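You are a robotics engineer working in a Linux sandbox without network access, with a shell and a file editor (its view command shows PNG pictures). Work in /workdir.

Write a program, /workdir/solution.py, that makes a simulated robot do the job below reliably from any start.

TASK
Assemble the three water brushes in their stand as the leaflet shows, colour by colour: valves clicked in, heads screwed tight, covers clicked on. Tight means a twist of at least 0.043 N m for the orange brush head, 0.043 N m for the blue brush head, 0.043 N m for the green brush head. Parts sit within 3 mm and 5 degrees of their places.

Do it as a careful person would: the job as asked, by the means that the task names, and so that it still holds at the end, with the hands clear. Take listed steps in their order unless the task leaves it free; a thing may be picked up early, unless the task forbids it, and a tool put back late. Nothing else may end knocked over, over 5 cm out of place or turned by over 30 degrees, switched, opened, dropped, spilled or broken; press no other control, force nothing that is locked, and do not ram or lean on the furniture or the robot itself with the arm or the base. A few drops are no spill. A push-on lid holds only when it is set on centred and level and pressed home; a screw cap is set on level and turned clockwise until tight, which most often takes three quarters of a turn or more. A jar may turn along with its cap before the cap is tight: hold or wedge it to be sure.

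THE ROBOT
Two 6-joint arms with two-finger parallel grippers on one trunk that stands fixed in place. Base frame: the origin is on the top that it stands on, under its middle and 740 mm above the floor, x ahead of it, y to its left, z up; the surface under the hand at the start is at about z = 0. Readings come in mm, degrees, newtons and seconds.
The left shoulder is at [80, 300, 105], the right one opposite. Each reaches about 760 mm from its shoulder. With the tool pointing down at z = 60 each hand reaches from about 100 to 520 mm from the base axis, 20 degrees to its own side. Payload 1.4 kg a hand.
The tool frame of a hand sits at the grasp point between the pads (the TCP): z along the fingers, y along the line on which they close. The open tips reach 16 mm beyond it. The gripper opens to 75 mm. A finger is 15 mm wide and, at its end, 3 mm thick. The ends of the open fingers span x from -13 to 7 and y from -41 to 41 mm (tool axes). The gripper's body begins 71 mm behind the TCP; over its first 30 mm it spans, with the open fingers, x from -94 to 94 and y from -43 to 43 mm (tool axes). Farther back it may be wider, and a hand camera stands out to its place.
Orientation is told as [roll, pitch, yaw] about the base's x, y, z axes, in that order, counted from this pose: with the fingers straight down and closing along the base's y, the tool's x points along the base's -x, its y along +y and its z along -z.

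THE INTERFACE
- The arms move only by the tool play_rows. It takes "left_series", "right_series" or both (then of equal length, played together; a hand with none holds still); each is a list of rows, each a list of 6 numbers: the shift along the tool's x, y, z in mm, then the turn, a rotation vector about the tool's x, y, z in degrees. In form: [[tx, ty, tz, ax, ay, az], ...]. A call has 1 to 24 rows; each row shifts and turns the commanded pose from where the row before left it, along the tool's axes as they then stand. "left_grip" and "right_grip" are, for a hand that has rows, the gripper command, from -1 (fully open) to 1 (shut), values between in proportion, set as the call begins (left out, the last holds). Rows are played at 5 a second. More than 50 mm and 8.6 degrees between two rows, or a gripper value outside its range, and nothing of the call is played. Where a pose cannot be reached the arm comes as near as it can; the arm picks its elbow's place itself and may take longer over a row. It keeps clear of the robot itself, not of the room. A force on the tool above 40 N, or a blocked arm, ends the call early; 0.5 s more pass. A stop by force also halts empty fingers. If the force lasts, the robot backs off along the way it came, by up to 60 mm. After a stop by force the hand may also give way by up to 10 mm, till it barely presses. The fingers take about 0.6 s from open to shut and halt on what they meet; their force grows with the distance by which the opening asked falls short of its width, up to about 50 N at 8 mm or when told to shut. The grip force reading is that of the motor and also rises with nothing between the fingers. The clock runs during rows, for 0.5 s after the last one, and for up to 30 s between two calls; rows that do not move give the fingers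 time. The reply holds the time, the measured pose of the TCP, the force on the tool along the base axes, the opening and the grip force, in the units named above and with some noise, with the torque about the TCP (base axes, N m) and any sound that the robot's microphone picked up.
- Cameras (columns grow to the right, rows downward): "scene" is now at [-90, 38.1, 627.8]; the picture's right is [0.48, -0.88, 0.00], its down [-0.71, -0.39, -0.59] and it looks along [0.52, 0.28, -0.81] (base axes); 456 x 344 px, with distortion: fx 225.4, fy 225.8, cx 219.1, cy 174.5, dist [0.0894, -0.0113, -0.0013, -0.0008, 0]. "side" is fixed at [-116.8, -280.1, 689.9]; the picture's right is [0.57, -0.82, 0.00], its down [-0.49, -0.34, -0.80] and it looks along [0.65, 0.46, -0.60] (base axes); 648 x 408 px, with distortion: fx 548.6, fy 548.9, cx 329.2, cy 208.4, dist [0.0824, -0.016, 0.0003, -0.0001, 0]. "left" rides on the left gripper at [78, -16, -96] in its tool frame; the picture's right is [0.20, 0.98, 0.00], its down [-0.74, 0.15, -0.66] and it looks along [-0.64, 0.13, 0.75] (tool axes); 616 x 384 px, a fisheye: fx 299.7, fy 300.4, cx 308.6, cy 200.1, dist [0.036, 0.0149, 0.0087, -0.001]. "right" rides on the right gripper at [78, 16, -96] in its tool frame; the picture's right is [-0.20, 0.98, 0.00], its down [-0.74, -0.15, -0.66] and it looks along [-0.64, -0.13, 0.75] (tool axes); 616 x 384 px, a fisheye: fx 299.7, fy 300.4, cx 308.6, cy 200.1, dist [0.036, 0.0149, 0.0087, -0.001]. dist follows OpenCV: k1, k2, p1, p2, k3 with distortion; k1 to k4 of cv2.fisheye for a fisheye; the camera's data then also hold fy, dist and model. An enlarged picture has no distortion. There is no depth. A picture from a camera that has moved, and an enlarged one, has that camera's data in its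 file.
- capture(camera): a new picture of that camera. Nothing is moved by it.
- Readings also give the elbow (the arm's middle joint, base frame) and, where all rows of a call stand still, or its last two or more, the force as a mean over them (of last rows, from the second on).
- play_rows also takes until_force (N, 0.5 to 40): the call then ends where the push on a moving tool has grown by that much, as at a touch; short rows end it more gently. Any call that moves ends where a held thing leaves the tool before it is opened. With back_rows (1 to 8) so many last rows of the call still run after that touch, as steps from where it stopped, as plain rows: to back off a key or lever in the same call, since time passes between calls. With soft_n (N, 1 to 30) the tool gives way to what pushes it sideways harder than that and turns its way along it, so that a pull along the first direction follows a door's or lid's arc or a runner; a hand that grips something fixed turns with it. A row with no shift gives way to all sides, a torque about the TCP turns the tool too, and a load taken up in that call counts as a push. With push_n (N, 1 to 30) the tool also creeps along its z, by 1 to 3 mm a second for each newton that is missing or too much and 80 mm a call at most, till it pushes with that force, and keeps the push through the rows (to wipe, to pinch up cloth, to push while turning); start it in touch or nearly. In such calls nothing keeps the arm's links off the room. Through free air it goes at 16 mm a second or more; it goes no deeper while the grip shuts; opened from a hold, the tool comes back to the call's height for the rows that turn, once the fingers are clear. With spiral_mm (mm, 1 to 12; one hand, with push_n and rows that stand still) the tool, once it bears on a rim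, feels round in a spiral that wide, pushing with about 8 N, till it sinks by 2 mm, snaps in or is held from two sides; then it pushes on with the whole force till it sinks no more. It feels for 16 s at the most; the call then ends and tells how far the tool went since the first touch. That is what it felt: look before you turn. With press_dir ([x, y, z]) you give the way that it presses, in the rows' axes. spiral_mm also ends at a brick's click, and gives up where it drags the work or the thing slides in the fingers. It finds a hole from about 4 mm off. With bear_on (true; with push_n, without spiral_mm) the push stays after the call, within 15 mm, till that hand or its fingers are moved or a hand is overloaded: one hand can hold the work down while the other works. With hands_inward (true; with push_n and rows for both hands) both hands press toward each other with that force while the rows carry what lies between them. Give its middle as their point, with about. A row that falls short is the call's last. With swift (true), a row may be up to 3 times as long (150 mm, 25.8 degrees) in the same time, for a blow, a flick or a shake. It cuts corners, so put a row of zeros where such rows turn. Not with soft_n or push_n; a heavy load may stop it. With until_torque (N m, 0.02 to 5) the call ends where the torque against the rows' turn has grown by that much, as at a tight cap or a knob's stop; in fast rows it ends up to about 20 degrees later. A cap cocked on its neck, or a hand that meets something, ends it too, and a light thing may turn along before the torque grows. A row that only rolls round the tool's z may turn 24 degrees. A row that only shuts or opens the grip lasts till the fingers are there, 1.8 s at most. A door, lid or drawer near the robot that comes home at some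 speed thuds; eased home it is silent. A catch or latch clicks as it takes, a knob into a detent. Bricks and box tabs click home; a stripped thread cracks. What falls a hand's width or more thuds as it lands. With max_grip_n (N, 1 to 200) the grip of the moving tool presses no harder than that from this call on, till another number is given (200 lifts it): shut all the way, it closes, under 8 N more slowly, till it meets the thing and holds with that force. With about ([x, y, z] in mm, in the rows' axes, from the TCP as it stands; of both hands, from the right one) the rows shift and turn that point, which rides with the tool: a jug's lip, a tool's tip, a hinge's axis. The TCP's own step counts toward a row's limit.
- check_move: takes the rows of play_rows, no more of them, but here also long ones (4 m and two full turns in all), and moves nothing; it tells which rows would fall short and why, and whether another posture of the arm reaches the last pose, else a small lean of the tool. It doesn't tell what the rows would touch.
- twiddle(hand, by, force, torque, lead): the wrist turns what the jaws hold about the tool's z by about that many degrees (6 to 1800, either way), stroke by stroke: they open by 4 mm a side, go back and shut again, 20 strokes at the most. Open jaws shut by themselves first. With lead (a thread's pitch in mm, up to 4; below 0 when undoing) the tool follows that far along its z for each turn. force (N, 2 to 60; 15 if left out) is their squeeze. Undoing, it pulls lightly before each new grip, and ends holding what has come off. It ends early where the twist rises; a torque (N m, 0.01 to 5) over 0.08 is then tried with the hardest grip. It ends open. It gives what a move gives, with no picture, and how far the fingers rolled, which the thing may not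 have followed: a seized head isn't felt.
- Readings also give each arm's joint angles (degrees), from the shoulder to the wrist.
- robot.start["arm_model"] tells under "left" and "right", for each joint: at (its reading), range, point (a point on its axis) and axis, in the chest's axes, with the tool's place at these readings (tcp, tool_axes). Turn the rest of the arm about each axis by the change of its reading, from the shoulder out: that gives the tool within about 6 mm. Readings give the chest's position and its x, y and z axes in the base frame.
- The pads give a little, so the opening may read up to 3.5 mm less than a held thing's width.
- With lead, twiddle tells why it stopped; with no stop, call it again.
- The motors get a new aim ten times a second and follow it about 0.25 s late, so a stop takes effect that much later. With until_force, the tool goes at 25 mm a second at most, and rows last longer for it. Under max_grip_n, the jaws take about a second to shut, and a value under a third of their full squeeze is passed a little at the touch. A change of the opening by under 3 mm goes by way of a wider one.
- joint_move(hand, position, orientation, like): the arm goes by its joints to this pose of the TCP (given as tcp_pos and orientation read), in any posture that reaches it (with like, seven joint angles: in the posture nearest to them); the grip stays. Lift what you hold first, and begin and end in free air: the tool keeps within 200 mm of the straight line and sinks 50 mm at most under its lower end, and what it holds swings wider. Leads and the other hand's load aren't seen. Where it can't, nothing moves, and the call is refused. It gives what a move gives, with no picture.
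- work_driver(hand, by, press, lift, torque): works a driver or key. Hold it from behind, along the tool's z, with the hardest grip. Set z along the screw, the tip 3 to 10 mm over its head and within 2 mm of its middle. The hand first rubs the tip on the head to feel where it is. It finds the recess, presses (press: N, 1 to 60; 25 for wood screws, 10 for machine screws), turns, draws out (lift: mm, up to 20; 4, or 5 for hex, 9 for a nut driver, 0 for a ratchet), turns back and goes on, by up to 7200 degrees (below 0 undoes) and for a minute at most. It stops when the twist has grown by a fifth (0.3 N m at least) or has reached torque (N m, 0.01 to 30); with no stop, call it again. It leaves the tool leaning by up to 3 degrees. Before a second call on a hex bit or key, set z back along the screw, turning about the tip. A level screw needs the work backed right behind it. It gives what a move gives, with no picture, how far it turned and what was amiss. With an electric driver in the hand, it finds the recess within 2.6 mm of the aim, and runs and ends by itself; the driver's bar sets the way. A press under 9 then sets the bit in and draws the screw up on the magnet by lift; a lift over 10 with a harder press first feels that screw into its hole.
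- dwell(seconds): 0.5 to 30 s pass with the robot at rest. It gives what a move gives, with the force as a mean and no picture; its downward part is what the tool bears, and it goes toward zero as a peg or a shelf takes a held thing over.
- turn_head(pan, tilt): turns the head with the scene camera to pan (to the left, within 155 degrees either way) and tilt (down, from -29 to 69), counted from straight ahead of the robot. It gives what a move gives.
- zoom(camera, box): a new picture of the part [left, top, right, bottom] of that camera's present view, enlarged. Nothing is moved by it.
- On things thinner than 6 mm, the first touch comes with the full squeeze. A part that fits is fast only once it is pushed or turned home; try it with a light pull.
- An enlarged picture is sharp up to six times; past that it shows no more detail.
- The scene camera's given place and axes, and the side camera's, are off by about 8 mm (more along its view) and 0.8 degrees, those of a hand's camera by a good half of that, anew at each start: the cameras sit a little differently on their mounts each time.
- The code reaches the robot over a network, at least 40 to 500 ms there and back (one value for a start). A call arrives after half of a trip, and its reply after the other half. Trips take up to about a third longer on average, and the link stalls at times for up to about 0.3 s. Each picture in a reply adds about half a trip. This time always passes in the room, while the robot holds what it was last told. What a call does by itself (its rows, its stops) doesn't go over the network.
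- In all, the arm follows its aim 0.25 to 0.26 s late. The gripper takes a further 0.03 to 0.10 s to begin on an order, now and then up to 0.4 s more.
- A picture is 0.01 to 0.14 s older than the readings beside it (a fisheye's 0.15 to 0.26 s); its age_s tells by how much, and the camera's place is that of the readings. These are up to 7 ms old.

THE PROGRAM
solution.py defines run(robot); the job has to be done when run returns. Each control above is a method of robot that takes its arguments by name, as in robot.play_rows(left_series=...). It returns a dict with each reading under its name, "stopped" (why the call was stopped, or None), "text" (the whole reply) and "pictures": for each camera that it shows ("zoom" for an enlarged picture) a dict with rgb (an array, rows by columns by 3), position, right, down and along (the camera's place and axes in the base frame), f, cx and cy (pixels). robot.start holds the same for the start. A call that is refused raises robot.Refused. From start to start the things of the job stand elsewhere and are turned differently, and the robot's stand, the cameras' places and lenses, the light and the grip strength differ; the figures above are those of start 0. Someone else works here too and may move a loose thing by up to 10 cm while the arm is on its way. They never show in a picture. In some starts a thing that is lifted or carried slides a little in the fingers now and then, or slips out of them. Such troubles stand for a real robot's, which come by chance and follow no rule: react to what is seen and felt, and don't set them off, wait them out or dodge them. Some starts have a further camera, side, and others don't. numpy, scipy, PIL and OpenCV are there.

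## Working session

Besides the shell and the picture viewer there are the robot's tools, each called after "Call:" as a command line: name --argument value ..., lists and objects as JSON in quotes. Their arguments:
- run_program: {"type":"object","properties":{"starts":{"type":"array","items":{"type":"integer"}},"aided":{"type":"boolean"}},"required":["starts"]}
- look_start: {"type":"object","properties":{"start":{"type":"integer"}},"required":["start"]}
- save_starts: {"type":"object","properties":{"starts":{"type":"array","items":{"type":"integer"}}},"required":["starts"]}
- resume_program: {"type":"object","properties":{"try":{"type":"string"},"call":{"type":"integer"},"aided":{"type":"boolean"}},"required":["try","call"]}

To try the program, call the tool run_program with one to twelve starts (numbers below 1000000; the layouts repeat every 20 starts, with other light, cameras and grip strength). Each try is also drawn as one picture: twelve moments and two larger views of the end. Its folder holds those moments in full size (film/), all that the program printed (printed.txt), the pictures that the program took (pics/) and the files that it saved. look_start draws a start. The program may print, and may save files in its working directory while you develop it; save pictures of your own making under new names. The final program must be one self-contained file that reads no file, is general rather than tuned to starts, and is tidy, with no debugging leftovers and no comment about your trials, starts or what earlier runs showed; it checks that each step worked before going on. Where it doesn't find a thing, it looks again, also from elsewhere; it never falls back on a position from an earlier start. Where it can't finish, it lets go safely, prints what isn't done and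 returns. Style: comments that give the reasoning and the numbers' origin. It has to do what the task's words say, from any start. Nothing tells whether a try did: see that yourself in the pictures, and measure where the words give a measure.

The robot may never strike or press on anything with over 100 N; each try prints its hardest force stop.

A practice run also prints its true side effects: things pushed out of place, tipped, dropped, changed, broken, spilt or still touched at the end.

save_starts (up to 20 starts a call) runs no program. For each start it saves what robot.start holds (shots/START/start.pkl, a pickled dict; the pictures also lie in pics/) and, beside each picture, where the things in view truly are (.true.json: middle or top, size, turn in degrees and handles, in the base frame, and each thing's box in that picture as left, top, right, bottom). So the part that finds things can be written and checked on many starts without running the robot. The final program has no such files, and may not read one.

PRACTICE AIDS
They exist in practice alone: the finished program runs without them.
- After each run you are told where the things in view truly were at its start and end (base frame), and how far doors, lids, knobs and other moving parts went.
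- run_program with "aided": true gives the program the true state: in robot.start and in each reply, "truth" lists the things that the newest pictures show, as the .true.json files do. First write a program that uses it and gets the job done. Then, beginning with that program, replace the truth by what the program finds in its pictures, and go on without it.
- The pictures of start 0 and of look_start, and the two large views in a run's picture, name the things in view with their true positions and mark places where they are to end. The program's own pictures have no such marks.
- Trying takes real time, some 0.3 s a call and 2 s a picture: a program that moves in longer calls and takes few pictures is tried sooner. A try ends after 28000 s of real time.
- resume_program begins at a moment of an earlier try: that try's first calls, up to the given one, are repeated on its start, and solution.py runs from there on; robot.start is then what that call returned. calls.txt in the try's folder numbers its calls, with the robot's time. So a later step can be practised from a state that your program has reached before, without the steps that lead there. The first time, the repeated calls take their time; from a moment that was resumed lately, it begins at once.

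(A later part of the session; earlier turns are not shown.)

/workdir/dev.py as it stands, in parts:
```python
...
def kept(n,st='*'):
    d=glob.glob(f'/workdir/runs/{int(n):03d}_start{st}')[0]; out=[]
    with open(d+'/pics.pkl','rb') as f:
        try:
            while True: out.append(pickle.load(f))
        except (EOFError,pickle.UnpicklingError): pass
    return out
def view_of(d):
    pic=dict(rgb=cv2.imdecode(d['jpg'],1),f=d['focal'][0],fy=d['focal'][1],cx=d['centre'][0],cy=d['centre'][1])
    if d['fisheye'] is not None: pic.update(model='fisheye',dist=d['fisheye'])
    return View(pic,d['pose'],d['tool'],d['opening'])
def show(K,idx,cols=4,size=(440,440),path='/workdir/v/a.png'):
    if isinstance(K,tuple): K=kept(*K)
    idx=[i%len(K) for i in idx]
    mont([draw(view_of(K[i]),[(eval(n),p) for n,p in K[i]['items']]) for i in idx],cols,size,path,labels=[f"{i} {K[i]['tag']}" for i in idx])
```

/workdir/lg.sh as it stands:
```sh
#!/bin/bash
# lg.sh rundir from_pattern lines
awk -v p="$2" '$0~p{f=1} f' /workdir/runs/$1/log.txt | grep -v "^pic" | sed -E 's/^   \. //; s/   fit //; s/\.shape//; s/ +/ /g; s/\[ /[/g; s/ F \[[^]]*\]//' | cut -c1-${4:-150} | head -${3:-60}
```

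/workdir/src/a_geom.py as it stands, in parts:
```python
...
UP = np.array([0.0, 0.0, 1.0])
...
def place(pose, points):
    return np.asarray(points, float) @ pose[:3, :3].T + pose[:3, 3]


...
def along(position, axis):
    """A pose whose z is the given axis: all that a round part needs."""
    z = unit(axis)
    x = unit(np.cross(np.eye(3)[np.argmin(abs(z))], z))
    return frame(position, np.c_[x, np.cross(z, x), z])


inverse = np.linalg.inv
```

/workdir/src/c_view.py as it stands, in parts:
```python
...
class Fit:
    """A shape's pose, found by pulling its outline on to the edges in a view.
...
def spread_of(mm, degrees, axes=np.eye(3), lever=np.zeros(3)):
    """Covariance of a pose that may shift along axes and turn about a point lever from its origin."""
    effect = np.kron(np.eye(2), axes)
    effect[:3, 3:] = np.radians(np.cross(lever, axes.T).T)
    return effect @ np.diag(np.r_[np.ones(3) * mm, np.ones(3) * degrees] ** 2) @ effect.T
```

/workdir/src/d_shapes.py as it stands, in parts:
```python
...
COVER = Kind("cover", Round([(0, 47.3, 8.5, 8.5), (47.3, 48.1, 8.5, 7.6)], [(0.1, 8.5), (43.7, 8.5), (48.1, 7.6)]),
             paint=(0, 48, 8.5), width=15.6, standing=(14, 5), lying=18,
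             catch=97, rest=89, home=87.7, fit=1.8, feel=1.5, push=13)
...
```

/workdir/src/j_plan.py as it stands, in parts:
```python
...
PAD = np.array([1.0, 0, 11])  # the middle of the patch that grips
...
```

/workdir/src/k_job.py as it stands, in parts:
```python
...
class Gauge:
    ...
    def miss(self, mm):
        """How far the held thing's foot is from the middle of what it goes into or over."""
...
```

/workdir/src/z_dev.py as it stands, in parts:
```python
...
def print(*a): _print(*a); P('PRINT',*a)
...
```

```bash
cd /workdir && python - <<'E'
from dev import *
K=kept(51,5)
idx=[i for i,k in enumerate(K) if any('COVER' in n for n,p in k['items'])]
print([(i,K[i]['tag'][:30]) for i in idx[:8]])
for i in idx[:12]: K[i]['items']=K[i]['items'][:1]
show(K,idx[4:8],4,(380,480))
E
```

```text
[(12, 'find_parts 0.88 0.72 0.70 0.88'), (15, 'find_parts 0.84'), (23, 'find_parts 0.81 0.82'), (25, 'find_parts 0.91 0.75 0.82'), (125, 'loose 0.92'), (126, 'loose 0.90'), (127, 'loose 0.93'), (128, 'loose 0.92')]
```

```bash
cd /workdir && sed -n 1,200p src/c_view.py | cut -c1-170
```

```text
# ---------------------------------------------------------------- pictures and edges

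BLURS = 0.62 / 0.7 ** np.arange(11)  # in pixels: the steps in which a search narrows in


def finger_corners(opening, side):
    """One finger in the tool frame: a plate that widens and thickens towards its root."""
    return np.array([[x, side * (opening / 2 + y), z] for x, y, z in (
        (7, 0, 16), (7, 3, 16), (-4.3, 0, 16), (-4.3, 3, 16), (7, 7.8, -11.3), (-52, 0, -38),
        (7, 0, -60), (7, 23, -45), (7, 26, -60), (-94, 0, -55), (-94, 26, -55))], float)


class View:
    """A picture and where its camera truly stood; for the hand's camera also where the hand was."""

    def __init__(self, picture, pose, tool=np.eye(4), opening=None):
        self.rgb, self.pose, self.tool = picture["rgb"], pose, tool
        self.size = np.array(self.rgb.shape[1::-1])
        self.focal = np.array([picture["f"], picture.get("fy", picture["f"])])
        self.centre = np.array([picture["cx"], picture["cy"]])
        self.fisheye = picture["dist"] if picture.get("model") == "fisheye" else None
        self.pixels = cv2.GaussianBlur(self.rgb.astype(np.float32), (0, 0), 0.7)
        self.fields, self.hand = {}, []
        if opening is not None:
            palm = [[x, y, z] for x in (7, -94) for y in (-65, 65) for z in (-60, -90)]
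            fingers = [finger_corners(opening, side) for side in (-1, 1)]
            solids = [palm] + [f[:7] for f in fingers] + [f[4:] for f in fingers]
            self.hand = [ConvexHull(corners).equations for corners in solids]

    @property
    def eye(self):
        return self.pose[:3, 3]

    def project(self, points):
        p = (np.asarray(points, float) - self.eye) @ self.pose[:3, :3]
        if self.fisheye is None:
            return p[..., :2] / np.maximum(p[..., 2:], 1.0) * self.focal + self.centre
        radius = np.hypot(p[..., :1], p[..., 1:2]) + 1e-9
        return p[..., :2] / radius * self.warp(np.arctan2(radius, p[..., 2:])) * self.focal + self.centre

    def warp(self, theta):
        return theta * np.polyval(np.r_[self.fisheye[::-1], 1.0], theta * theta)

    def ray(self, pixels):
        p = (np.asarray(pixels, float) - self.centre) / self.focal
        if self.fisheye is not None:
            thetas, radius = np.linspace(0, 1.45, 300), np.linalg.norm(p, axis=-1, keepdims=True) + 1e-9
            p = p / radius * np.tan(np.interp(radius, self.warp(thetas), thetas))
        return unit(np.concatenate([p, np.ones_like(p[..., :1])], -1)) @ self.pose[:3, :3].T

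    def on_level(self, pixels, height):
        ray = self.ray(pixels)
        return self.eye + ray * (height - self.eye[2]) / np.minimum(ray[..., 2:], -1e-3)

    def box(self, points, margin):
        """The square to enlarge for these points and margin mm round them, by six times at most."""
        uv = self.project(points)
        spare = margin * self.focal[0] / np.linalg.norm(points - self.eye, axis=1).min()
        half = np.clip(np.ptp(uv, axis=0).max() / 2 + spare, self.size[0] / 12, self.size[1] / 2 - 2)
        middle = np.clip((uv.min(0) + uv.max(0)) / 2, half, self.size - half)
        return [int(x) for x in np.r_[middle - half, middle + half]]

    def shows(self, points):
        """Which points lie in the picture and are not behind the hand, or within 0.7 mm of that."""
        uv = self.project(points)
        shown = ((uv > 3) & (uv < self.size - 4)).all(-1)
        points, eye = place(inverse(self.tool), points), place(inverse(self.tool), self.eye)
        for faces in self.hand:
            # The sight line, from 0 at the point to 1 at the eye, is cut down to what is inside all faces.
            out, rate = points @ faces[:, :3].T + faces[:, 3] - 0.7, (eye - points) @ faces[:, :3].T
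            cut = -out / (rate + 1e-9)
            shown &= np.where(rate < 0, cut, 0).max(1).clip(0) > np.where(rate >= 0, cut, 1).min(1).clip(max=1)
        return shown

    def match(self, uv, normals, blur):
        """How well edges of the picture run through these pixels across these normals, from 0 to 1."""
        if not self.fields:
            tones = shade_blind(cv2.GaussianBlur(self.pixels, (0, 0), 0.8))
            gx, gy = cv2.Sobel(tones, -1, 1, 0), cv2.Sobel(tones, -1, 0, 1)
            # Edge directions as doubled angles, so that dark-to-light and light-to-dark agree.
            field = np.dstack([(gx * gx - gy * gy).sum(2), 2 * (gx * gy).sum(2)])
            strength = np.linalg.norm(field, axis=2)
            # Measured against the strongest edge near by, a faint edge counts nearly as a bold one.
            self.fields[0] = field / (cv2.dilate(strength, np.ones((5, 5))) + 0.02)[..., None]
        if blur not in self.fields:
            self.fields[blur] = cv2.GaussianBlur(self.fields[0], (0, 0), blur)
        found = cv2.remap(self.fields[blur], uv.astype(np.float32), None, cv2.INTER_LINEAR)
        found *= np.c_[normals[:, 0] ** 2 - normals[:, 1] ** 2, 2 * normals.prod(1)].astype(np.float32)
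        return np.sqrt(np.maximum(found[..., 0] + found[..., 1], 0))

    def edges(self, uv, normals, reach):
        """For each point the distance along its normal to an edge, and whether that is a clear one."""
        steps = np.arange(-reach - 1, reach + 1.01, 0.5)
        profile = 0
        for aside in (-2, -1, 0, 1, 2):  # five lines side by side average the grain out
            at = (uv + aside * normals[:, ::-1] * [1, -1])[:, None] + steps[:, None] * normals[:, None]
            profile = profile + cv2.remap(self.pixels, at.astype(np.float32), None, cv2.INTER_CUBIC,
                                          borderMode=cv2.BORDER_REPLICATE) / 5
        tones, steps = shade_blind(profile), steps[2:-2]
        contrast = np.linalg.norm(tones[:, 3:-1] - tones[:, 1:-3], axis=2)
        # The edge is chosen by contrast but placed by plain slope, which favours neither side.
        slope = np.linalg.norm(profile[:, 2:] - profile[:, :-2], axis=2)
        peak = (slope[:, 1:-1] >= slope[:, :-2]) & (slope[:, 1:-1] >= slope[:, 2:])
        best = np.argmax(peak * np.sqrt(contrast) * np.exp(-(steps / reach) ** 2), axis=1)
        row = np.arange(len(uv))
        before, top, after = (slope[row, best + k] for k in range(3))
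        distance = steps[best] + 0.25 * (before - after) / np.minimum(before - 2 * top + after, -1e-6)
        return distance, peak[row, best] & (contrast[row, best] > 0.02)


def shade_blind(pixels):
    """Log colours with brightness halved: shadows and highlights then count for less than hue."""
    tones = np.log(np.maximum(pixels, 0) + 20)
    return tones - 0.5 * tones.mean(-1, keepdims=True)


class Fit:
    """A shape's pose, found by pulling its outline on to the edges in a view.

    spread is the covariance of the guess (a step as in nudged). Results: pose, its covariance
    spread, and support, the share of the outline in view that lies on an edge.
    """

    def __init__(self, view, shape, guess, spread, hidden=None):
        self.view, self.shape, self.hidden, self.guess = view, shape, hidden, guess
        self.root = np.linalg.cholesky(spread + 1e-9 * np.eye(6))
        self.pose, self.spread, self.support = guess, spread, 0.0
        state = self.search()
        for window in (4, 3, 2, 2):
            uv, normals, motion, weight = self.trace(state)
            if weight.sum() < 8:
                self.support = 0.0
                return
            slope = np.einsum("nk,nks->ns", normals, motion)
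            miss, clear = view.edges(uv, normals, window)
            step = np.zeros(6)
            for _ in range(5):
                # Neighbouring points err alike, so each counts as good to a pixel only.
                trust = weight * clear / (1 + ((miss - slope @ step) * 4 / window) ** 2)
                normal = slope.T @ (trust[:, None] * slope) + np.eye(6)
                step = np.linalg.solve(normal, slope.T @ (trust * miss) - state)
            state = state + step
            self.support = np.average(clear & (abs(miss - slope @ step) < 1.2), weights=weight)
        self.pose, self.spread = nudged(guess, self.root @ state), self.root @ inverse(normal) @ self.root.T

    def trace(self, state):
        """The visible outline's pixels and normals, how they move with the state, and their weights."""
        pose, view = nudged(self.guess, self.root @ state), self.view
        points, tangents, visible = self.shape.outline(pose, view.eye)
        visible = visible & view.shows(points)
        if self.hidden is not None:
            visible &= ~self.hidden(points, view.eye)
        points, arms = points[visible], points[visible] - pose[:3, 3]
        uv = view.project(points)
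        way = (view.project(points + 0.1 * tangents[visible]) - uv) * 10
        moves = [0.1 * axis for axis in np.eye(3)] + [np.radians(0.1) * np.cross(axis, arms) for axis in np.eye(3)]
        motion = np.stack([view.project(points + move) - uv for move in moves], 2) * 10 @ self.root
        # Points that crowd closer than four pixels share one vote.
        return uv, unit(way)[:, ::-1] * [-1, 1], motion, np.minimum(np.linalg.norm(way, axis=1) / 4, 1)

    def search(self):
        """Tries poses all over the spread on blurred edges, then narrows in round the best ones."""
        random = np.random.default_rng(0)
        states, origin, level = random.normal(size=(3000, 6)) * np.linspace(0, 1.6, 3000)[:, None], np.zeros(6), None
        while True:
            uv, normals, motion, weight = self.trace(origin)
            if weight.sum() < 8:
                return np.zeros(6)
            few = np.searchsorted(np.cumsum(weight), (np.arange(160) + 0.5) / 160 * weight.sum())
            uv, normals, motion = uv[few], normals[few], motion[few]
            slope = np.einsum("nk,nks->ns", normals, motion)
            swing = slope.T @ slope / len(few)  # how far, in pixels squared, a change of state moves the outline
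            level = np.abs(BLURS - max(np.sqrt(np.trace(swing)) / 5, 2.5)).argmin() if level is None else level - 1
            moved = uv + ((states - origin) @ motion.reshape(-1, 6).T).reshape(len(states), -1, 2)
            score = self.view.match(moved, normals, BLURS[level]).mean(1) - 0.003 * (states ** 2).sum(1)
            states, best = states[np.argsort(-score)[:600]], []
            if level == 0:
                return states[0]
            while len(states) and len(best) < 12:  # the twelve best that differ by more than the blur
                best.append(states[0])
                states = states[((states - best[-1]) @ swing * (states - best[-1])).sum(1) > BLURS[level] ** 2]
            scatter = np.linalg.cholesky(inverse(3 * swing / BLURS[level] ** 2 + 4 * np.eye(6)))
            states = np.vstack([best, np.tile(best, (120, 1)) + random.normal(size=(120 * len(best), 6)) @ scatter.T])
            if BLURS[level] < 2.2:
                origin = best[0]


def spread_of(mm, degrees, axes=np.eye(3), lever=np.zeros(3)):
    """Covariance of a pose that may shift along axes and turn about a point lever from its origin."""
    effect = np.kron(np.eye(2), axes)
    effect[:3, 3:] = np.radians(np.cross(lever, axes.T).T)
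    return effect @ np.diag(np.r_[np.ones(3) * mm, np.ones(3) * degrees] ** 2) @ effect.T
```

```bash
cd /workdir && python - <<'E'
from dev import *
K=kept(51,5)
idx=[129,130,131,132]
for i in idx: K[i]['items']=K[i]['items'][:1]
show(K,idx,4,(400,500))
E
```

```text
(no output)
```

View /workdir/v/a.png

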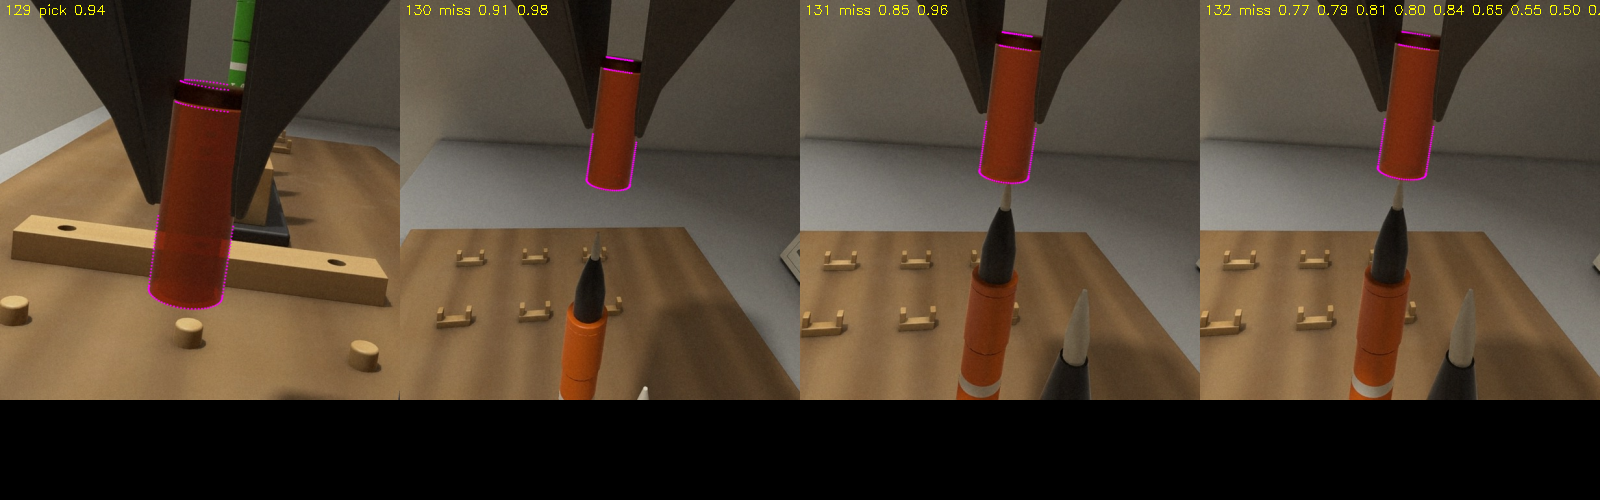

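```bash
cd /workdir && grep -E "SLIP|CHECKPOINT" runs/051_start*/log.txt | grep -B1 SLIP | grep -v "^--" | sed -E 's/runs.051_//; s/.log.txt//; s/ +/ /g' | cut -c1-110; ./lg.sh 051_start0 "CHECKPOINT green_barrel" 75 120 | grep -vE "^(held|base|>>)| hold"
```

```text
start0:CHECKPOINT orange_cover 580 t 1533.5 cpu 78 real 1819
start0: hold [10.5 0.2 30.2] ang -43.1 SLIP 1.4 mm 7.0 deg
start0:CHECKPOINT blue_cover 621 t 1628.9 cpu 85 real 1917
start0: hold [ 8.8 0.3 32. ] ang -35.0 SLIP 2.0 mm 3.3 deg
start0: hold [ 9.4 0.4 30.1] ang -31.9 SLIP 2.0 mm 3.1 deg
start1:CHECKPOINT orange_barrel 50 t 137.6 cpu 19 real 133
start1: hold [-77.2 -5.3 68.2] ang 56.0 SLIP 3.2 mm 0.9 deg
start1:CHECKPOINT orange_head 220 t 591.6 cpu 49 real 750
start1: hold [ 5.4 0.3 23.6] ang -27.9 SLIP 0.6 mm 3.1 deg
start1:CHECKPOINT orange_cover 546 t 1549.7 cpu 75 real 1860
start1: hold [10.2 0.6 31.5] ang -42.4 SLIP 1.5 mm 7.3 deg
start3:CHECKPOINT orange_cover 526 t 1345.2 cpu 77 real 1668
start3: hold [10.2 0.3 32.7] ang -42.3 SLIP 1.4 mm 7.5 deg
start5:CHECKPOINT orange_cover 587 t 1522.4 cpu 80 real 1795
start5: hold [16.5 0.1 35. ] ang -44.6 SLIP 0.7 mm 4.9 deg
start5: hold [11.8 1.4 41.3] ang -31.3 SLIP 7.8 mm 13.4 deg
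start5: hold [22. 1.1 28.8] ang -71.1 SLIP 2.7 mm 2.3 deg
start5: hold [18.7 2. 34. ] ang -66.9 SLIP 4.1 mm 3.5 deg
start7:CHECKPOINT blue_cover 655 t 1837.8 cpu 89 real 2184
start7: hold [ 7.9 0.5 31.3] ang -28.2 SLIP 0.7 mm 4.7 deg
CHECKPOINT green_barrel 114 t 296.4 cpu 33 real 360
<< picking [0. 50. 0. 0.]
115 298.5 [474.8 174.6 140.8] lead [0. -0. 4.] g 28.9 
116 305.1 [579.1 216.5 154.9] lead [1. -1. -2.] g 28.9 
117 309.6 [666.6 249.9 61.2] lead [1. -0. 6.] g 28.9 
loose BARREL 0.89 at [769.1 253. 21.8] axis [-1. -0.01 0. ] moved [-2.1 2.2 3.9]
<< picking [0. 50. 0. 0.]
119 314.2 [664.2 251.3 37.6] lead [1. 0. 4.] g 28.9 
120 318.4 [665.5 252.1 43.8] lead [0. 0. 2.] g 28.9 
loose BARREL 0.89 at [768.7 253.2 21.3] axis [-1. -0.01 -0. ] moved [-0.4 0.1 -0.5]
122 322.4 [664.3 253. 29.9] lead [1. -0. 4.] g 28.9 
123 326.4 [665.3 253.1 33.8] lead [1. -1. 1.] g 28.9 
124 330.3 [664.1 252.6 29.9] lead [1. -1. 4.] g 28.9 
125 334.2 [665.6 252.9 35.3] lead [0. -1. -1.] g 28.9 
loose BARREL 0.91 at [768.4 252.4 21.2] axis [-1. -0. -0.] moved [-0.3 -0.8 -0.1]
127 338.7 [664.4 252.4 29.4] lead [1. -1. 2.] g 28.9 
128 342.6 [664.7 252.4 33.2] lead [0. -2. -0.] g 28.9 
129 346.6 [664.2 251.6 30.6] lead [1. -1. 1.] g 28.9 
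loose BARREL 0.91 at [768.1 251.2 21.7] axis [-1. -0. -0.] moved [-0.3 -1.2 0.5]
131 348.3 [664.2 251.7 30.5] lead [1. -1. 1.] g 13.7 
132 350.3 [663.8 251.8 69.6] lead [1. -1. 1.] g 13.7 
134 357.2 [472.1 196.2 223.3] lead [-2. 0. 3.] g 13.7 
135 360.7 [414.4 189.7 175. ] lead [1. -1. -2.] g 13.7 
<< miss [2.03 -0.53 23.76]
137 364.8 [414.7 188.8 157.7] lead [0. -1. -2.] g 13.7 
138 368.7 [413.9 189.5 153.9] lead [1. -1. -1.] g 13.7 
<< miss [1.16 0.82 2.46]
140 371.7 [415.3 187.6 152.5] lead [-2. 1. -11.] g 13.7 
 foot 1.7
141 377.2 [415.2 186.3 152.3] lead [-2. 2. -10.] g 13.7 
 foot 1.4
142 382.9 [417.2 187.2 153. ] lead [-4. 1. -11.] g 13.7 
 foot 2.3
143 388.4 [419.6 185.5 152.8] lead [-6. 3. -11.] g 13.7 
 foot 2.2
144 391.5 [414.1 185.4 156.7] lead [0. 1. -1.] g 13.7 
145 395.4 [414.8 186.5 155.3] lead [-0. 0. -2.] g 13.7 
146 399.3 [413.9 188.4 153.6] lead [-1. -0. -1.] g 13.7 
<< miss [1.46 0.78 2.13]
148 403.8 [413.3 188. 154.5] lead [-0. -0. -1.] g 13.7 
149 407.8 [413.3 188.6 155.5] lead [-0. -1. -1.] g 13.7 
<< miss [1.32 0.74 3.85]
151 411.0 [414.2 187. 152.7] lead [-2. 1. -11.] g 13.7 
 foot 1.8
152 416.5 [414.6 186.8 152.5] lead [-2. 1. -10.] g 13.7 
 foot 1.7
153 422.1 [415.2 186.4 152.6] lead [-3. 2. -11.] g 13.7 
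 foot 1.8
```

```bash
cd /workdir && cat > t25.py <<'E'
from dev import *
for st in (0,1,3,5):
    K=kept(51,st); hold=None
    for i,k in enumerate(K):
        its=[p for n,p in k['items'] if 'COVER' in n]
        if not its or not k['tag'].startswith(('pick','miss')): continue
        v=view_of(k)
        if k['tag'].startswith('pick'):
            h=inverse(v.tool)@its[0]; ax=v.tool[:3,:3].T@UP; ht=(PAD-h[:3,3])@h[:3,2]
            hold=along(place(h,ht*UP)-ht*ax,ax); print('start',st,'nominal',round(np.degrees(np.arctan2(hold[0,2],-hold[2,2])),1))
        guess=v.tool@hold; out=[]
        for sg in (0.1,1,4):
            f=Fit(v,COVER.shape,guess,spread_of([1.5,.4,1.5],[1,sg,1],v.tool[:3,:3],place(v.tool,PAD)-guess[:3,3]))
            h=inverse(v.tool)@f.pose; ay=v.tool[:3,1]
            out.append('%.2f %5.1f sd%.1f %s'%(f.support,np.degrees(np.arctan2(h[0,2],-h[2,2])),np.sqrt(ay@f.spread[3:,3:]@ay),h[:3,3].round(1)))
        print('  ',i,k['tag'][:4],' | '.join(out))
E
python t25.py 2>&1 | head -64
```

```text
start 0 nominal -35.2
   130 pick 0.83 -35.2 sd0.1 [ 9.9  0.1 29.1] | 0.82 -35.1 sd0.2 [ 9.9  0.1 29. ] | 0.82 -35.1 sd0.2 [ 9.9  0.1 29. ]
   131 miss 0.84 -35.2 sd0.1 [10.   0.1 29. ] | 0.83 -36.1 sd0.3 [10.2 -0.1 28.8] | 0.82 -36.3 sd0.3 [10.3 -0.1 28.8]
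   132 miss 0.97 -35.2 sd0.1 [ 9.9  0.2 29.1] | 0.80 -36.0 sd0.3 [10.1  0.1 28.9] | 0.83 -36.1 sd0.3 [10.1  0.1 28.9]
   133 miss 0.84 -35.2 sd0.1 [10.   0.1 29. ] | 0.75 -36.1 sd0.3 [10.2  0.  28.8] | 0.81 -36.2 sd0.3 [10.2  0.  28.8]
start 0 nominal -30.1
   138 pick 0.83 -30.1 sd0.1 [ 9.1  0.1 30.1] | 0.94 -31.5 sd0.2 [ 9.3 -0.  30.1] | 0.94 -31.7 sd0.2 [ 9.3 -0.  30.1]
   139 miss 0.78 -30.1 sd0.1 [ 9.1  0.2 30.2] | 0.84 -31.5 sd0.3 [ 9.2  0.1 30.2] | 0.84 -31.8 sd0.3 [ 9.3  0.1 30.2]
   140 miss 0.88 -30.1 sd0.1 [ 9.2  0.5 30.1] | 0.97 -31.6 sd0.3 [ 9.4  0.4 30. ] | 0.97 -31.8 sd0.3 [ 9.4  0.4 30. ]
   141 miss 0.89 -30.1 sd0.1 [ 9.1  0.5 30.2] | 0.98 -31.5 sd0.3 [ 9.3  0.4 30.1] | 0.99 -31.7 sd0.3 [ 9.3  0.4 30.2]
start 0 nominal -29.9
   146 pick 0.84 -30.0 sd0.1 [ 8.5  0.3 29.7] | 0.88 -30.9 sd0.2 [ 8.6  0.3 29.7] | 0.95 -31.6 sd0.2 [ 8.7  0.3 29.7]
   147 miss 0.76 -30.0 sd0.1 [ 8.5  0.4 29.7] | 0.93 -31.4 sd0.3 [ 8.7  0.2 29.7] | 0.93 -31.7 sd0.3 [ 8.7  0.2 29.7]
   148 miss 0.77 -30.0 sd0.1 [ 8.5  0.4 29.7] | 0.86 -31.4 sd0.3 [ 8.7  0.4 29.7] | 0.86 -31.7 sd0.3 [ 8.7  0.4 29.7]
   149 miss 0.73 -30.0 sd0.1 [ 8.5  0.4 29.7] | 0.84 -31.4 sd0.3 [ 8.7  0.3 29.7] | 0.84 -31.7 sd0.3 [ 8.7  0.4 29.7]
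start 1 nominal -34.9
   122 pick 0.83 -34.9 sd0.1 [ 9.6  0.6 30.5] | 0.83 -34.9 sd0.2 [ 9.6  0.6 30.5] | 0.83 -34.9 sd0.2 [ 9.6  0.6 30.5]
   123 miss 0.93 -34.9 sd0.1 [ 9.5  0.2 30.8] | 0.77 -35.9 sd0.3 [ 9.7  0.2 30.6] | 0.80 -36.2 sd0.4 [ 9.8  0.6 30.5]
   124 miss 0.90 -34.9 sd0.1 [ 9.6  0.4 30.6] | 0.78 -35.8 sd0.3 [ 9.9  0.4 30.4] | 0.77 -36.0 sd0.3 [ 9.9  0.4 30.4]
start 1 nominal -29.7
   129 pick 0.83 -29.7 sd0.1 [ 9.1  0.4 30.3] | 0.81 -30.8 sd0.2 [ 9.1  0.4 30.4] | 0.85 -31.4 sd0.2 [ 9.2  0.4 30.3]
   130 miss 0.75 -29.7 sd0.1 [ 8.8  0.5 30.7] | 0.84 -30.9 sd0.3 [ 9.   0.3 30.6] | 0.87 -31.5 sd0.3 [ 9.1  0.3 30.5]
   131 miss 0.81 -29.7 sd0.1 [ 8.9  0.7 30.6] | 0.81 -30.9 sd0.3 [ 9.1  0.6 30.5] | 0.84 -31.4 sd0.3 [ 9.2  0.6 30.5]
   132 miss 0.84 -29.7 sd0.1 [ 9.   1.  30.5] | 0.94 -31.3 sd0.3 [ 9.3  0.9 30.3] | 0.89 -31.7 sd0.3 [ 9.4  0.9 30.3]
start 1 nominal -30.1
   137 pick 0.88 -30.1 sd0.1 [ 8.4  0.5 30.5] | 0.87 -31.4 sd0.2 [ 8.6  0.4 30.4] | 0.87 -31.4 sd0.2 [ 8.6  0.4 30.4]
   138 miss 0.79 -30.1 sd0.1 [ 8.5  0.3 30.6] | 0.88 -31.2 sd0.3 [ 8.6  0.1 30.5] | 0.88 -31.7 sd0.3 [ 8.7  0.1 30.5]
   139 miss 0.76 -30.1 sd0.1 [ 8.4  0.5 30.7] | 0.86 -31.1 sd0.3 [ 8.5  0.2 30.6] | 0.89 -31.6 sd0.3 [ 8.6  0.2 30.6]
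start 3 nominal -35.1
   118 pick 0.90 -35.1 sd0.1 [ 9.9  0.3 31.4] | 0.94 -36.2 sd0.2 [10.2  0.3 31. ] | 0.87 -36.5 sd0.2 [10.3  0.3 30.9]
   119 miss 0.88 -35.1 sd0.1 [10.   0.2 31.3] | 0.74 -35.9 sd0.3 [10.2  0.1 31.2] | 0.84 -36.0 sd0.3 [10.2  0.2 31.2]
   120 miss 0.90 -35.1 sd0.1 [ 9.9  0.4 31.4] | 0.93 -36.0 sd0.3 [10.1  0.2 31.2] | 0.97 -36.6 sd0.3 [10.3  0.2 31. ]
   121 miss 0.87 -35.1 sd0.1 [ 9.9  0.4 31.4] | 0.96 -36.1 sd0.3 [10.2  0.2 31.2] | 0.95 -36.7 sd0.3 [10.3  0.2 31. ]
start 3 nominal -30.0
   127 pick 0.89 -29.9 sd0.1 [ 7.4  0.7 30.9] | 0.93 -29.5 sd0.2 [ 7.4  0.7 30.8] | 0.94 -29.5 sd0.2 [ 7.4  0.7 30.8]
   128 miss 0.94 -30.0 sd0.1 [ 7.4  0.7 30.9] | 0.97 -29.6 sd0.3 [ 7.4  0.6 30.8] | 0.96 -29.5 sd0.3 [ 7.4  0.7 30.8]
   129 miss 0.95 -30.0 sd0.1 [ 7.4  0.6 30.9] | 0.95 -29.6 sd0.2 [ 7.4  0.6 30.8] | 0.95 -29.5 sd0.2 [ 7.4  0.6 30.8]
   130 miss 0.97 -30.0 sd0.1 [ 7.5  0.6 30.9] | 1.00 -29.6 sd0.2 [ 7.5  0.5 30.8] | 1.00 -29.5 sd0.2 [ 7.5  0.5 30.8]
start 3 nominal -30.1
   136 pick 0.87 -30.2 sd0.1 [ 7.8 -0.1 30.4] | 0.88 -30.5 sd0.2 [ 7.9 -0.1 30.4] | 0.89 -30.6 sd0.2 [ 7.9 -0.1 30.4]
   137 miss 0.74 -30.2 sd0.1 [ 7.8  0.1 30.5] | 0.86 -31.2 sd0.3 [ 7.9 -0.1 30.4] | 0.83 -31.5 sd0.3 [ 8.   0.  30.4]
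   138 miss 0.76 -30.2 sd0.1 [ 7.7  0.1 30.5] | 0.88 -31.3 sd0.3 [ 7.9 -0.2 30.4] | 0.88 -31.6 sd0.3 [ 7.9 -0.2 30.4]
start 5 nominal -40.0
   129 pick 0.93 -40.0 sd0.1 [16.1  0.4 34.5] | 0.95 -39.8 sd0.2 [16.1  0.4 34.5] | 0.77 -40.9 sd0.3 [16.3  0.4 34.3]
   130 miss 0.87 -40.0 sd0.1 [16.1  0.1 34.6] | 0.78 -40.4 sd0.4 [16.2 -0.  34.4] | 0.89 -44.6 sd0.4 [16.6 -0.1 34.8]
   131 miss 0.87 -40.0 sd0.1 [16.   0.2 34.8] | 0.92 -41.1 sd0.4 [16.2  0.1 34.5] | 0.88 -44.5 sd0.3 [16.4  0.1 35. ]
   132 miss 0.91 -40.0 sd0.1 [15.9  0.1 34.8] | 0.93 -41.0 sd0.4 [16.1 -0.  34.5] | 0.88 -44.5 sd0.4 [16.4  0.1 35. ]
start 5 nominal 17.5
   153 pick 0.44  17.4 sd0.1 [-8.8 13.7 41.1] | 0.38  17.4 sd0.5 [-9.2 13.  41.2] | 0.37  14.2 sd0.6 [-7.  12.7 42.7]
   154 miss 0.33  17.9 sd0.1 [-7.5 13.4 43. ] | 0.36  16.8 sd0.6 [-8.2 13.  42.5] | 0.28  20.7 sd0.8 [-8.9 13.  42.2]
   155 miss 0.35  17.4 sd0.1 [-8.8 12.7 42.7] | 0.34  17.3 sd0.6 [-8.8 12.7 42.8] | 0.36  21.5 sd0.7 [-9.5 13.3 41.6]
   156 miss 0.35  17.9 sd0.1 [-9.6 13.  43.3] | 0.37  18.2 sd0.6 [-9.6 12.9 43.1] | 0.32  20.4 sd0.7 [-10.9  13.1  41.9]
start 5 nominal -29.7
   164 pick 0.87 -29.7 sd0.1 [12.  -0.1 36.1] | 1.00 -31.0 sd0.2 [12.2 -0.1 36. ] | 0.99 -31.1 sd0.2 [12.2 -0.1 36. ]
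   165 miss 0.92 -29.8 sd0.1 [12.   0.4 36. ] | 0.95 -31.1 sd0.3 [12.3  0.3 35.9] | 0.95 -31.3 sd0.3 [12.3  0.3 36. ]
   166 miss 0.87 -29.8 sd0.1 [12.   0.2 36. ] | 0.95 -30.9 sd0.3 [12.1  0.1 36.1] | 0.94 -31.1 sd0.3 [12.1  0.1 36.1]
start 5 nominal -30.1
   172 pick 0.87 -30.1 sd0.1 [12.7  0.4 36.4] | 0.99 -31.5 sd0.2 [12.9  0.4 36.4] | 0.99 -31.6 sd0.2 [12.9  0.4 36.5]
   173 miss 0.64 -30.1 sd0.1 [12.7  0.4 36.5] | 0.84 -31.5 sd0.3 [12.8 -0.  36.5] | 0.84 -31.7 sd0.3 [12.9 -0.1 36.5]
   174 miss 0.83 -30.1 sd0.1 [12.9  0.9 36.1] | 0.88 -31.6 sd0.3 [13.1  0.8 36.2] | 0.88 -31.8 sd0.3 [13.2  0.8 36.2]
   175 miss 0.76 -30.1 sd0.1 [12.7 -0.  36.4] | 0.82 -31.4 sd0.3 [12.8 -0.1 36.5] | 0.82 -31.6 sd0.3 [12.9 -0.1 36.5]
   176 miss 0.88 -30.1 sd0.1 [12.9  0.7 36.2] | 0.98 -31.6 sd0.3 [13.1  0.7 36.3] | 0.98 -31.9 sd0.3 [13.1  0.7 36.3]
   177 miss 0.81 -30.1 sd0.1 [12.7 -0.  36.4] | 0.84 -31.4 sd0.3 [12.8 -0.1 36.5] | 0.84 -31.6 sd0.3 [12.9 -0.1 36.5]
   178 miss 0.77 -30.1 sd0.1 [12.7 -0.  36.4] | 0.83 -31.6 sd0.3 [12.9 -0.1 36.5] | 0.84 -31.7 sd0.3 [12.9 -0.1 36.5]
```

```bash
cd /workdir && cat > t26.py <<'E'
import re,sys,glob,numpy as np
rows={}
for f in sorted(sum([glob.glob(f'runs/{r}_start*/log.txt') for r in sys.argv[1:]],[])):
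    kind=None; miss=None; seq=[]; hops=0
    def close():
        global seq,hops
        if seq: rows.setdefault(kind,[]).append((np.hypot(*miss[:2]),miss,hops,seq,f.split('/')[1][4:],col)); hops=0
        seq=[]
    on=False
    for l in open(f):
        if l.startswith('>> set_on'): close(); col,kind=l.split()[2:4]; on=True; hops=-1
        elif l.startswith(('>> push_home','>> screw','>> recover')): close(); on=False
        elif on and l.startswith('<< miss'): close(); miss=np.array([float(x) for x in re.findall(r'-?[\d.]+',l)]); hops+=1
        elif on and l.startswith('   foot'): seq.append(float(l.split()[1]))
        elif on and l.startswith('>> wiggle'): seq.append('w')
for k,v in rows.items():
    print(k,len(v))
    for d,m,h,seq,st,col in sorted(v,key=lambda r:r[0]):
        if 'w' in seq or '-a' in sys.argv: print('  %.1f'%d,m.round(1),h,' '.join(map(str,seq)),st,col)
    print('  straight in:',' '.join('%.1f'%r[0] for r in sorted(v,key=lambda r:r[0]) if 'w' not in r[3]),'hops',np.mean([r[2] for r in v]).round(1))
E
python t26.py 051
```

```text
barrel 20
  0.6 [ 0.5 -0.3  4.6] 1 -0.1 w -11.2 -30.1 start5 orange
  1.2 [0.8 0.9 4.3] 3 1.4 w -7.4 -30.1 start2 blue
  1.4 [1.2 0.8 3.9] 1 -0.3 w -11.4 -30.3 start0 orange
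  1.4 [-0.4  1.4  2.1] 2 -0.2 w -4.5 -30.1 start7 green
  1.4 [1.2 0.8 2.5] 1 1.7 w 1.4 w 2.3 w 2.2 start0 green
  1.4 [-1.1  0.9  2. ] 2 -1.9 w -6.2 -30.0 start3 green
  1.5 [-0.4 -1.4  3.2] 1 0.1 w -12.3 -30.2 start3 orange
  1.5 [1.3 0.7 3.8] 2 1.8 w 1.7 w 1.8 w 1.6 start0 green
  1.9 [1.2 1.4 4.4] 3 1.8 w -5.9 -29.7 start2 green
  straight in: 0.1 0.4 0.5 0.8 0.9 0.9 0.9 1.1 1.3 1.3 1.4 hops 1.8
valve 18
  0.2 [ 0.  -0.2  4.9] 2 70.0 w 67.2 65.9 start3 orange
  0.2 [-0.1  0.1  3.6] 2 70.8 w 68.0 67.1 start0 green
  0.2 [-0.2 -0.1  2.7] 1 70.8 w 68.0 66.8 start7 blue
  0.5 [-0.2  0.5  2.7] 1 70.3 w 68.2 66.8 start3 green
  0.6 [-0.2 -0.5  4.8] 2 69.9 w 66.7 66.2 start7 orange
  0.6 [ 0.4 -0.4  5.3] 2 70.6 w 65.9 65.4 start0 orange
  0.6 [0.1 0.6 3.6] 2 70.1 w 67.4 66.6 start2 blue
  0.7 [0.4 0.6 3.3] 1 69.9 w 67.1 66.4 start0 blue
  0.7 [-0.7 -0.2  3.5] 2 69.6 w 67.6 66.7 start1 orange
  0.7 [-0.7 -0.3  1.4] 2 70.9 w 67.4 66.6 start5 orange
  0.9 [-0.9  0.1  3.7] 1 70.1 w 67.2 65.9 start3 blue
  0.9 [-0.6  0.7  2.3] 2 70.0 w 67.9 67.1 start1 green
  0.9 [-0.9 -0.4  3.5] 4 70.2 w 66.0 64.9 start2 green
  1.0 [-1.  -0.1  4.1] 2 70.4 w 67.8 66.7 start5 blue
  1.1 [-1.   0.5  3.5] 2 70.5 w 67.2 67.1 start7 green
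  1.1 [-1.  -0.5  2.2] 2 70.0 w 67.0 65.6 start1 blue
  1.2 [-1.1  0.3  3.7] 3 68.7 w 67.7 66.7 start2 orange
  straight in: 1.0 hops 1.9
head 18
  0.3 [-0.3  0.   2.3] 2 74.2 w 74.3 w 69.5 68.5 start5 orange
  0.5 [0.  0.5 3.1] 3 74.0 w 69.4 68.2 start2 orange
  0.7 [-0.7 -0.1  5.1] 2 73.8 w 68.8 68.3 start3 orange
  0.9 [-0.2  0.9  3.6] 3 74.4 w 69.0 68.8 start3 green
  0.9 [-0.9  0.1  2.6] 2 73.9 w 68.6 68.4 start1 green
  0.9 [0.  0.9 1.6] 3 74.2 w 74.7 w 68.6 68.5 start5 blue
  1.1 [0.4 1.1 1.6] 3 74.0 w 69.6 68.7 start5 green
  1.4 [-1.4 -0.  -2.3] 3 74.0 w 69.0 68.4 start1 blue
  1.4 [-1.4 -0.1  2.1] 2 73.9 w 69.0 68.5 start2 green
  1.7 [-1.3 -1.2 -4.9] 3 73.9 w 69.0 68.3 start3 blue
  1.8 [-1.3 -1.2 -3. ] 3 74.3 w 74.4 w 68.9 68.6 start2 blue
  straight in: 0.4 0.9 1.0 1.1 1.3 1.4 1.5 hops 2.6
cover 18
  1.0 [-0.3 -1.   4.4] 2 96.5 w 92.7 91.1 start5 orange
  straight in: 0.3 0.4 0.6 0.7 0.7 0.7 0.8 0.8 0.9 1.0 1.2 1.2 1.2 1.5 1.5 1.6 1.7 hops 1.8
```

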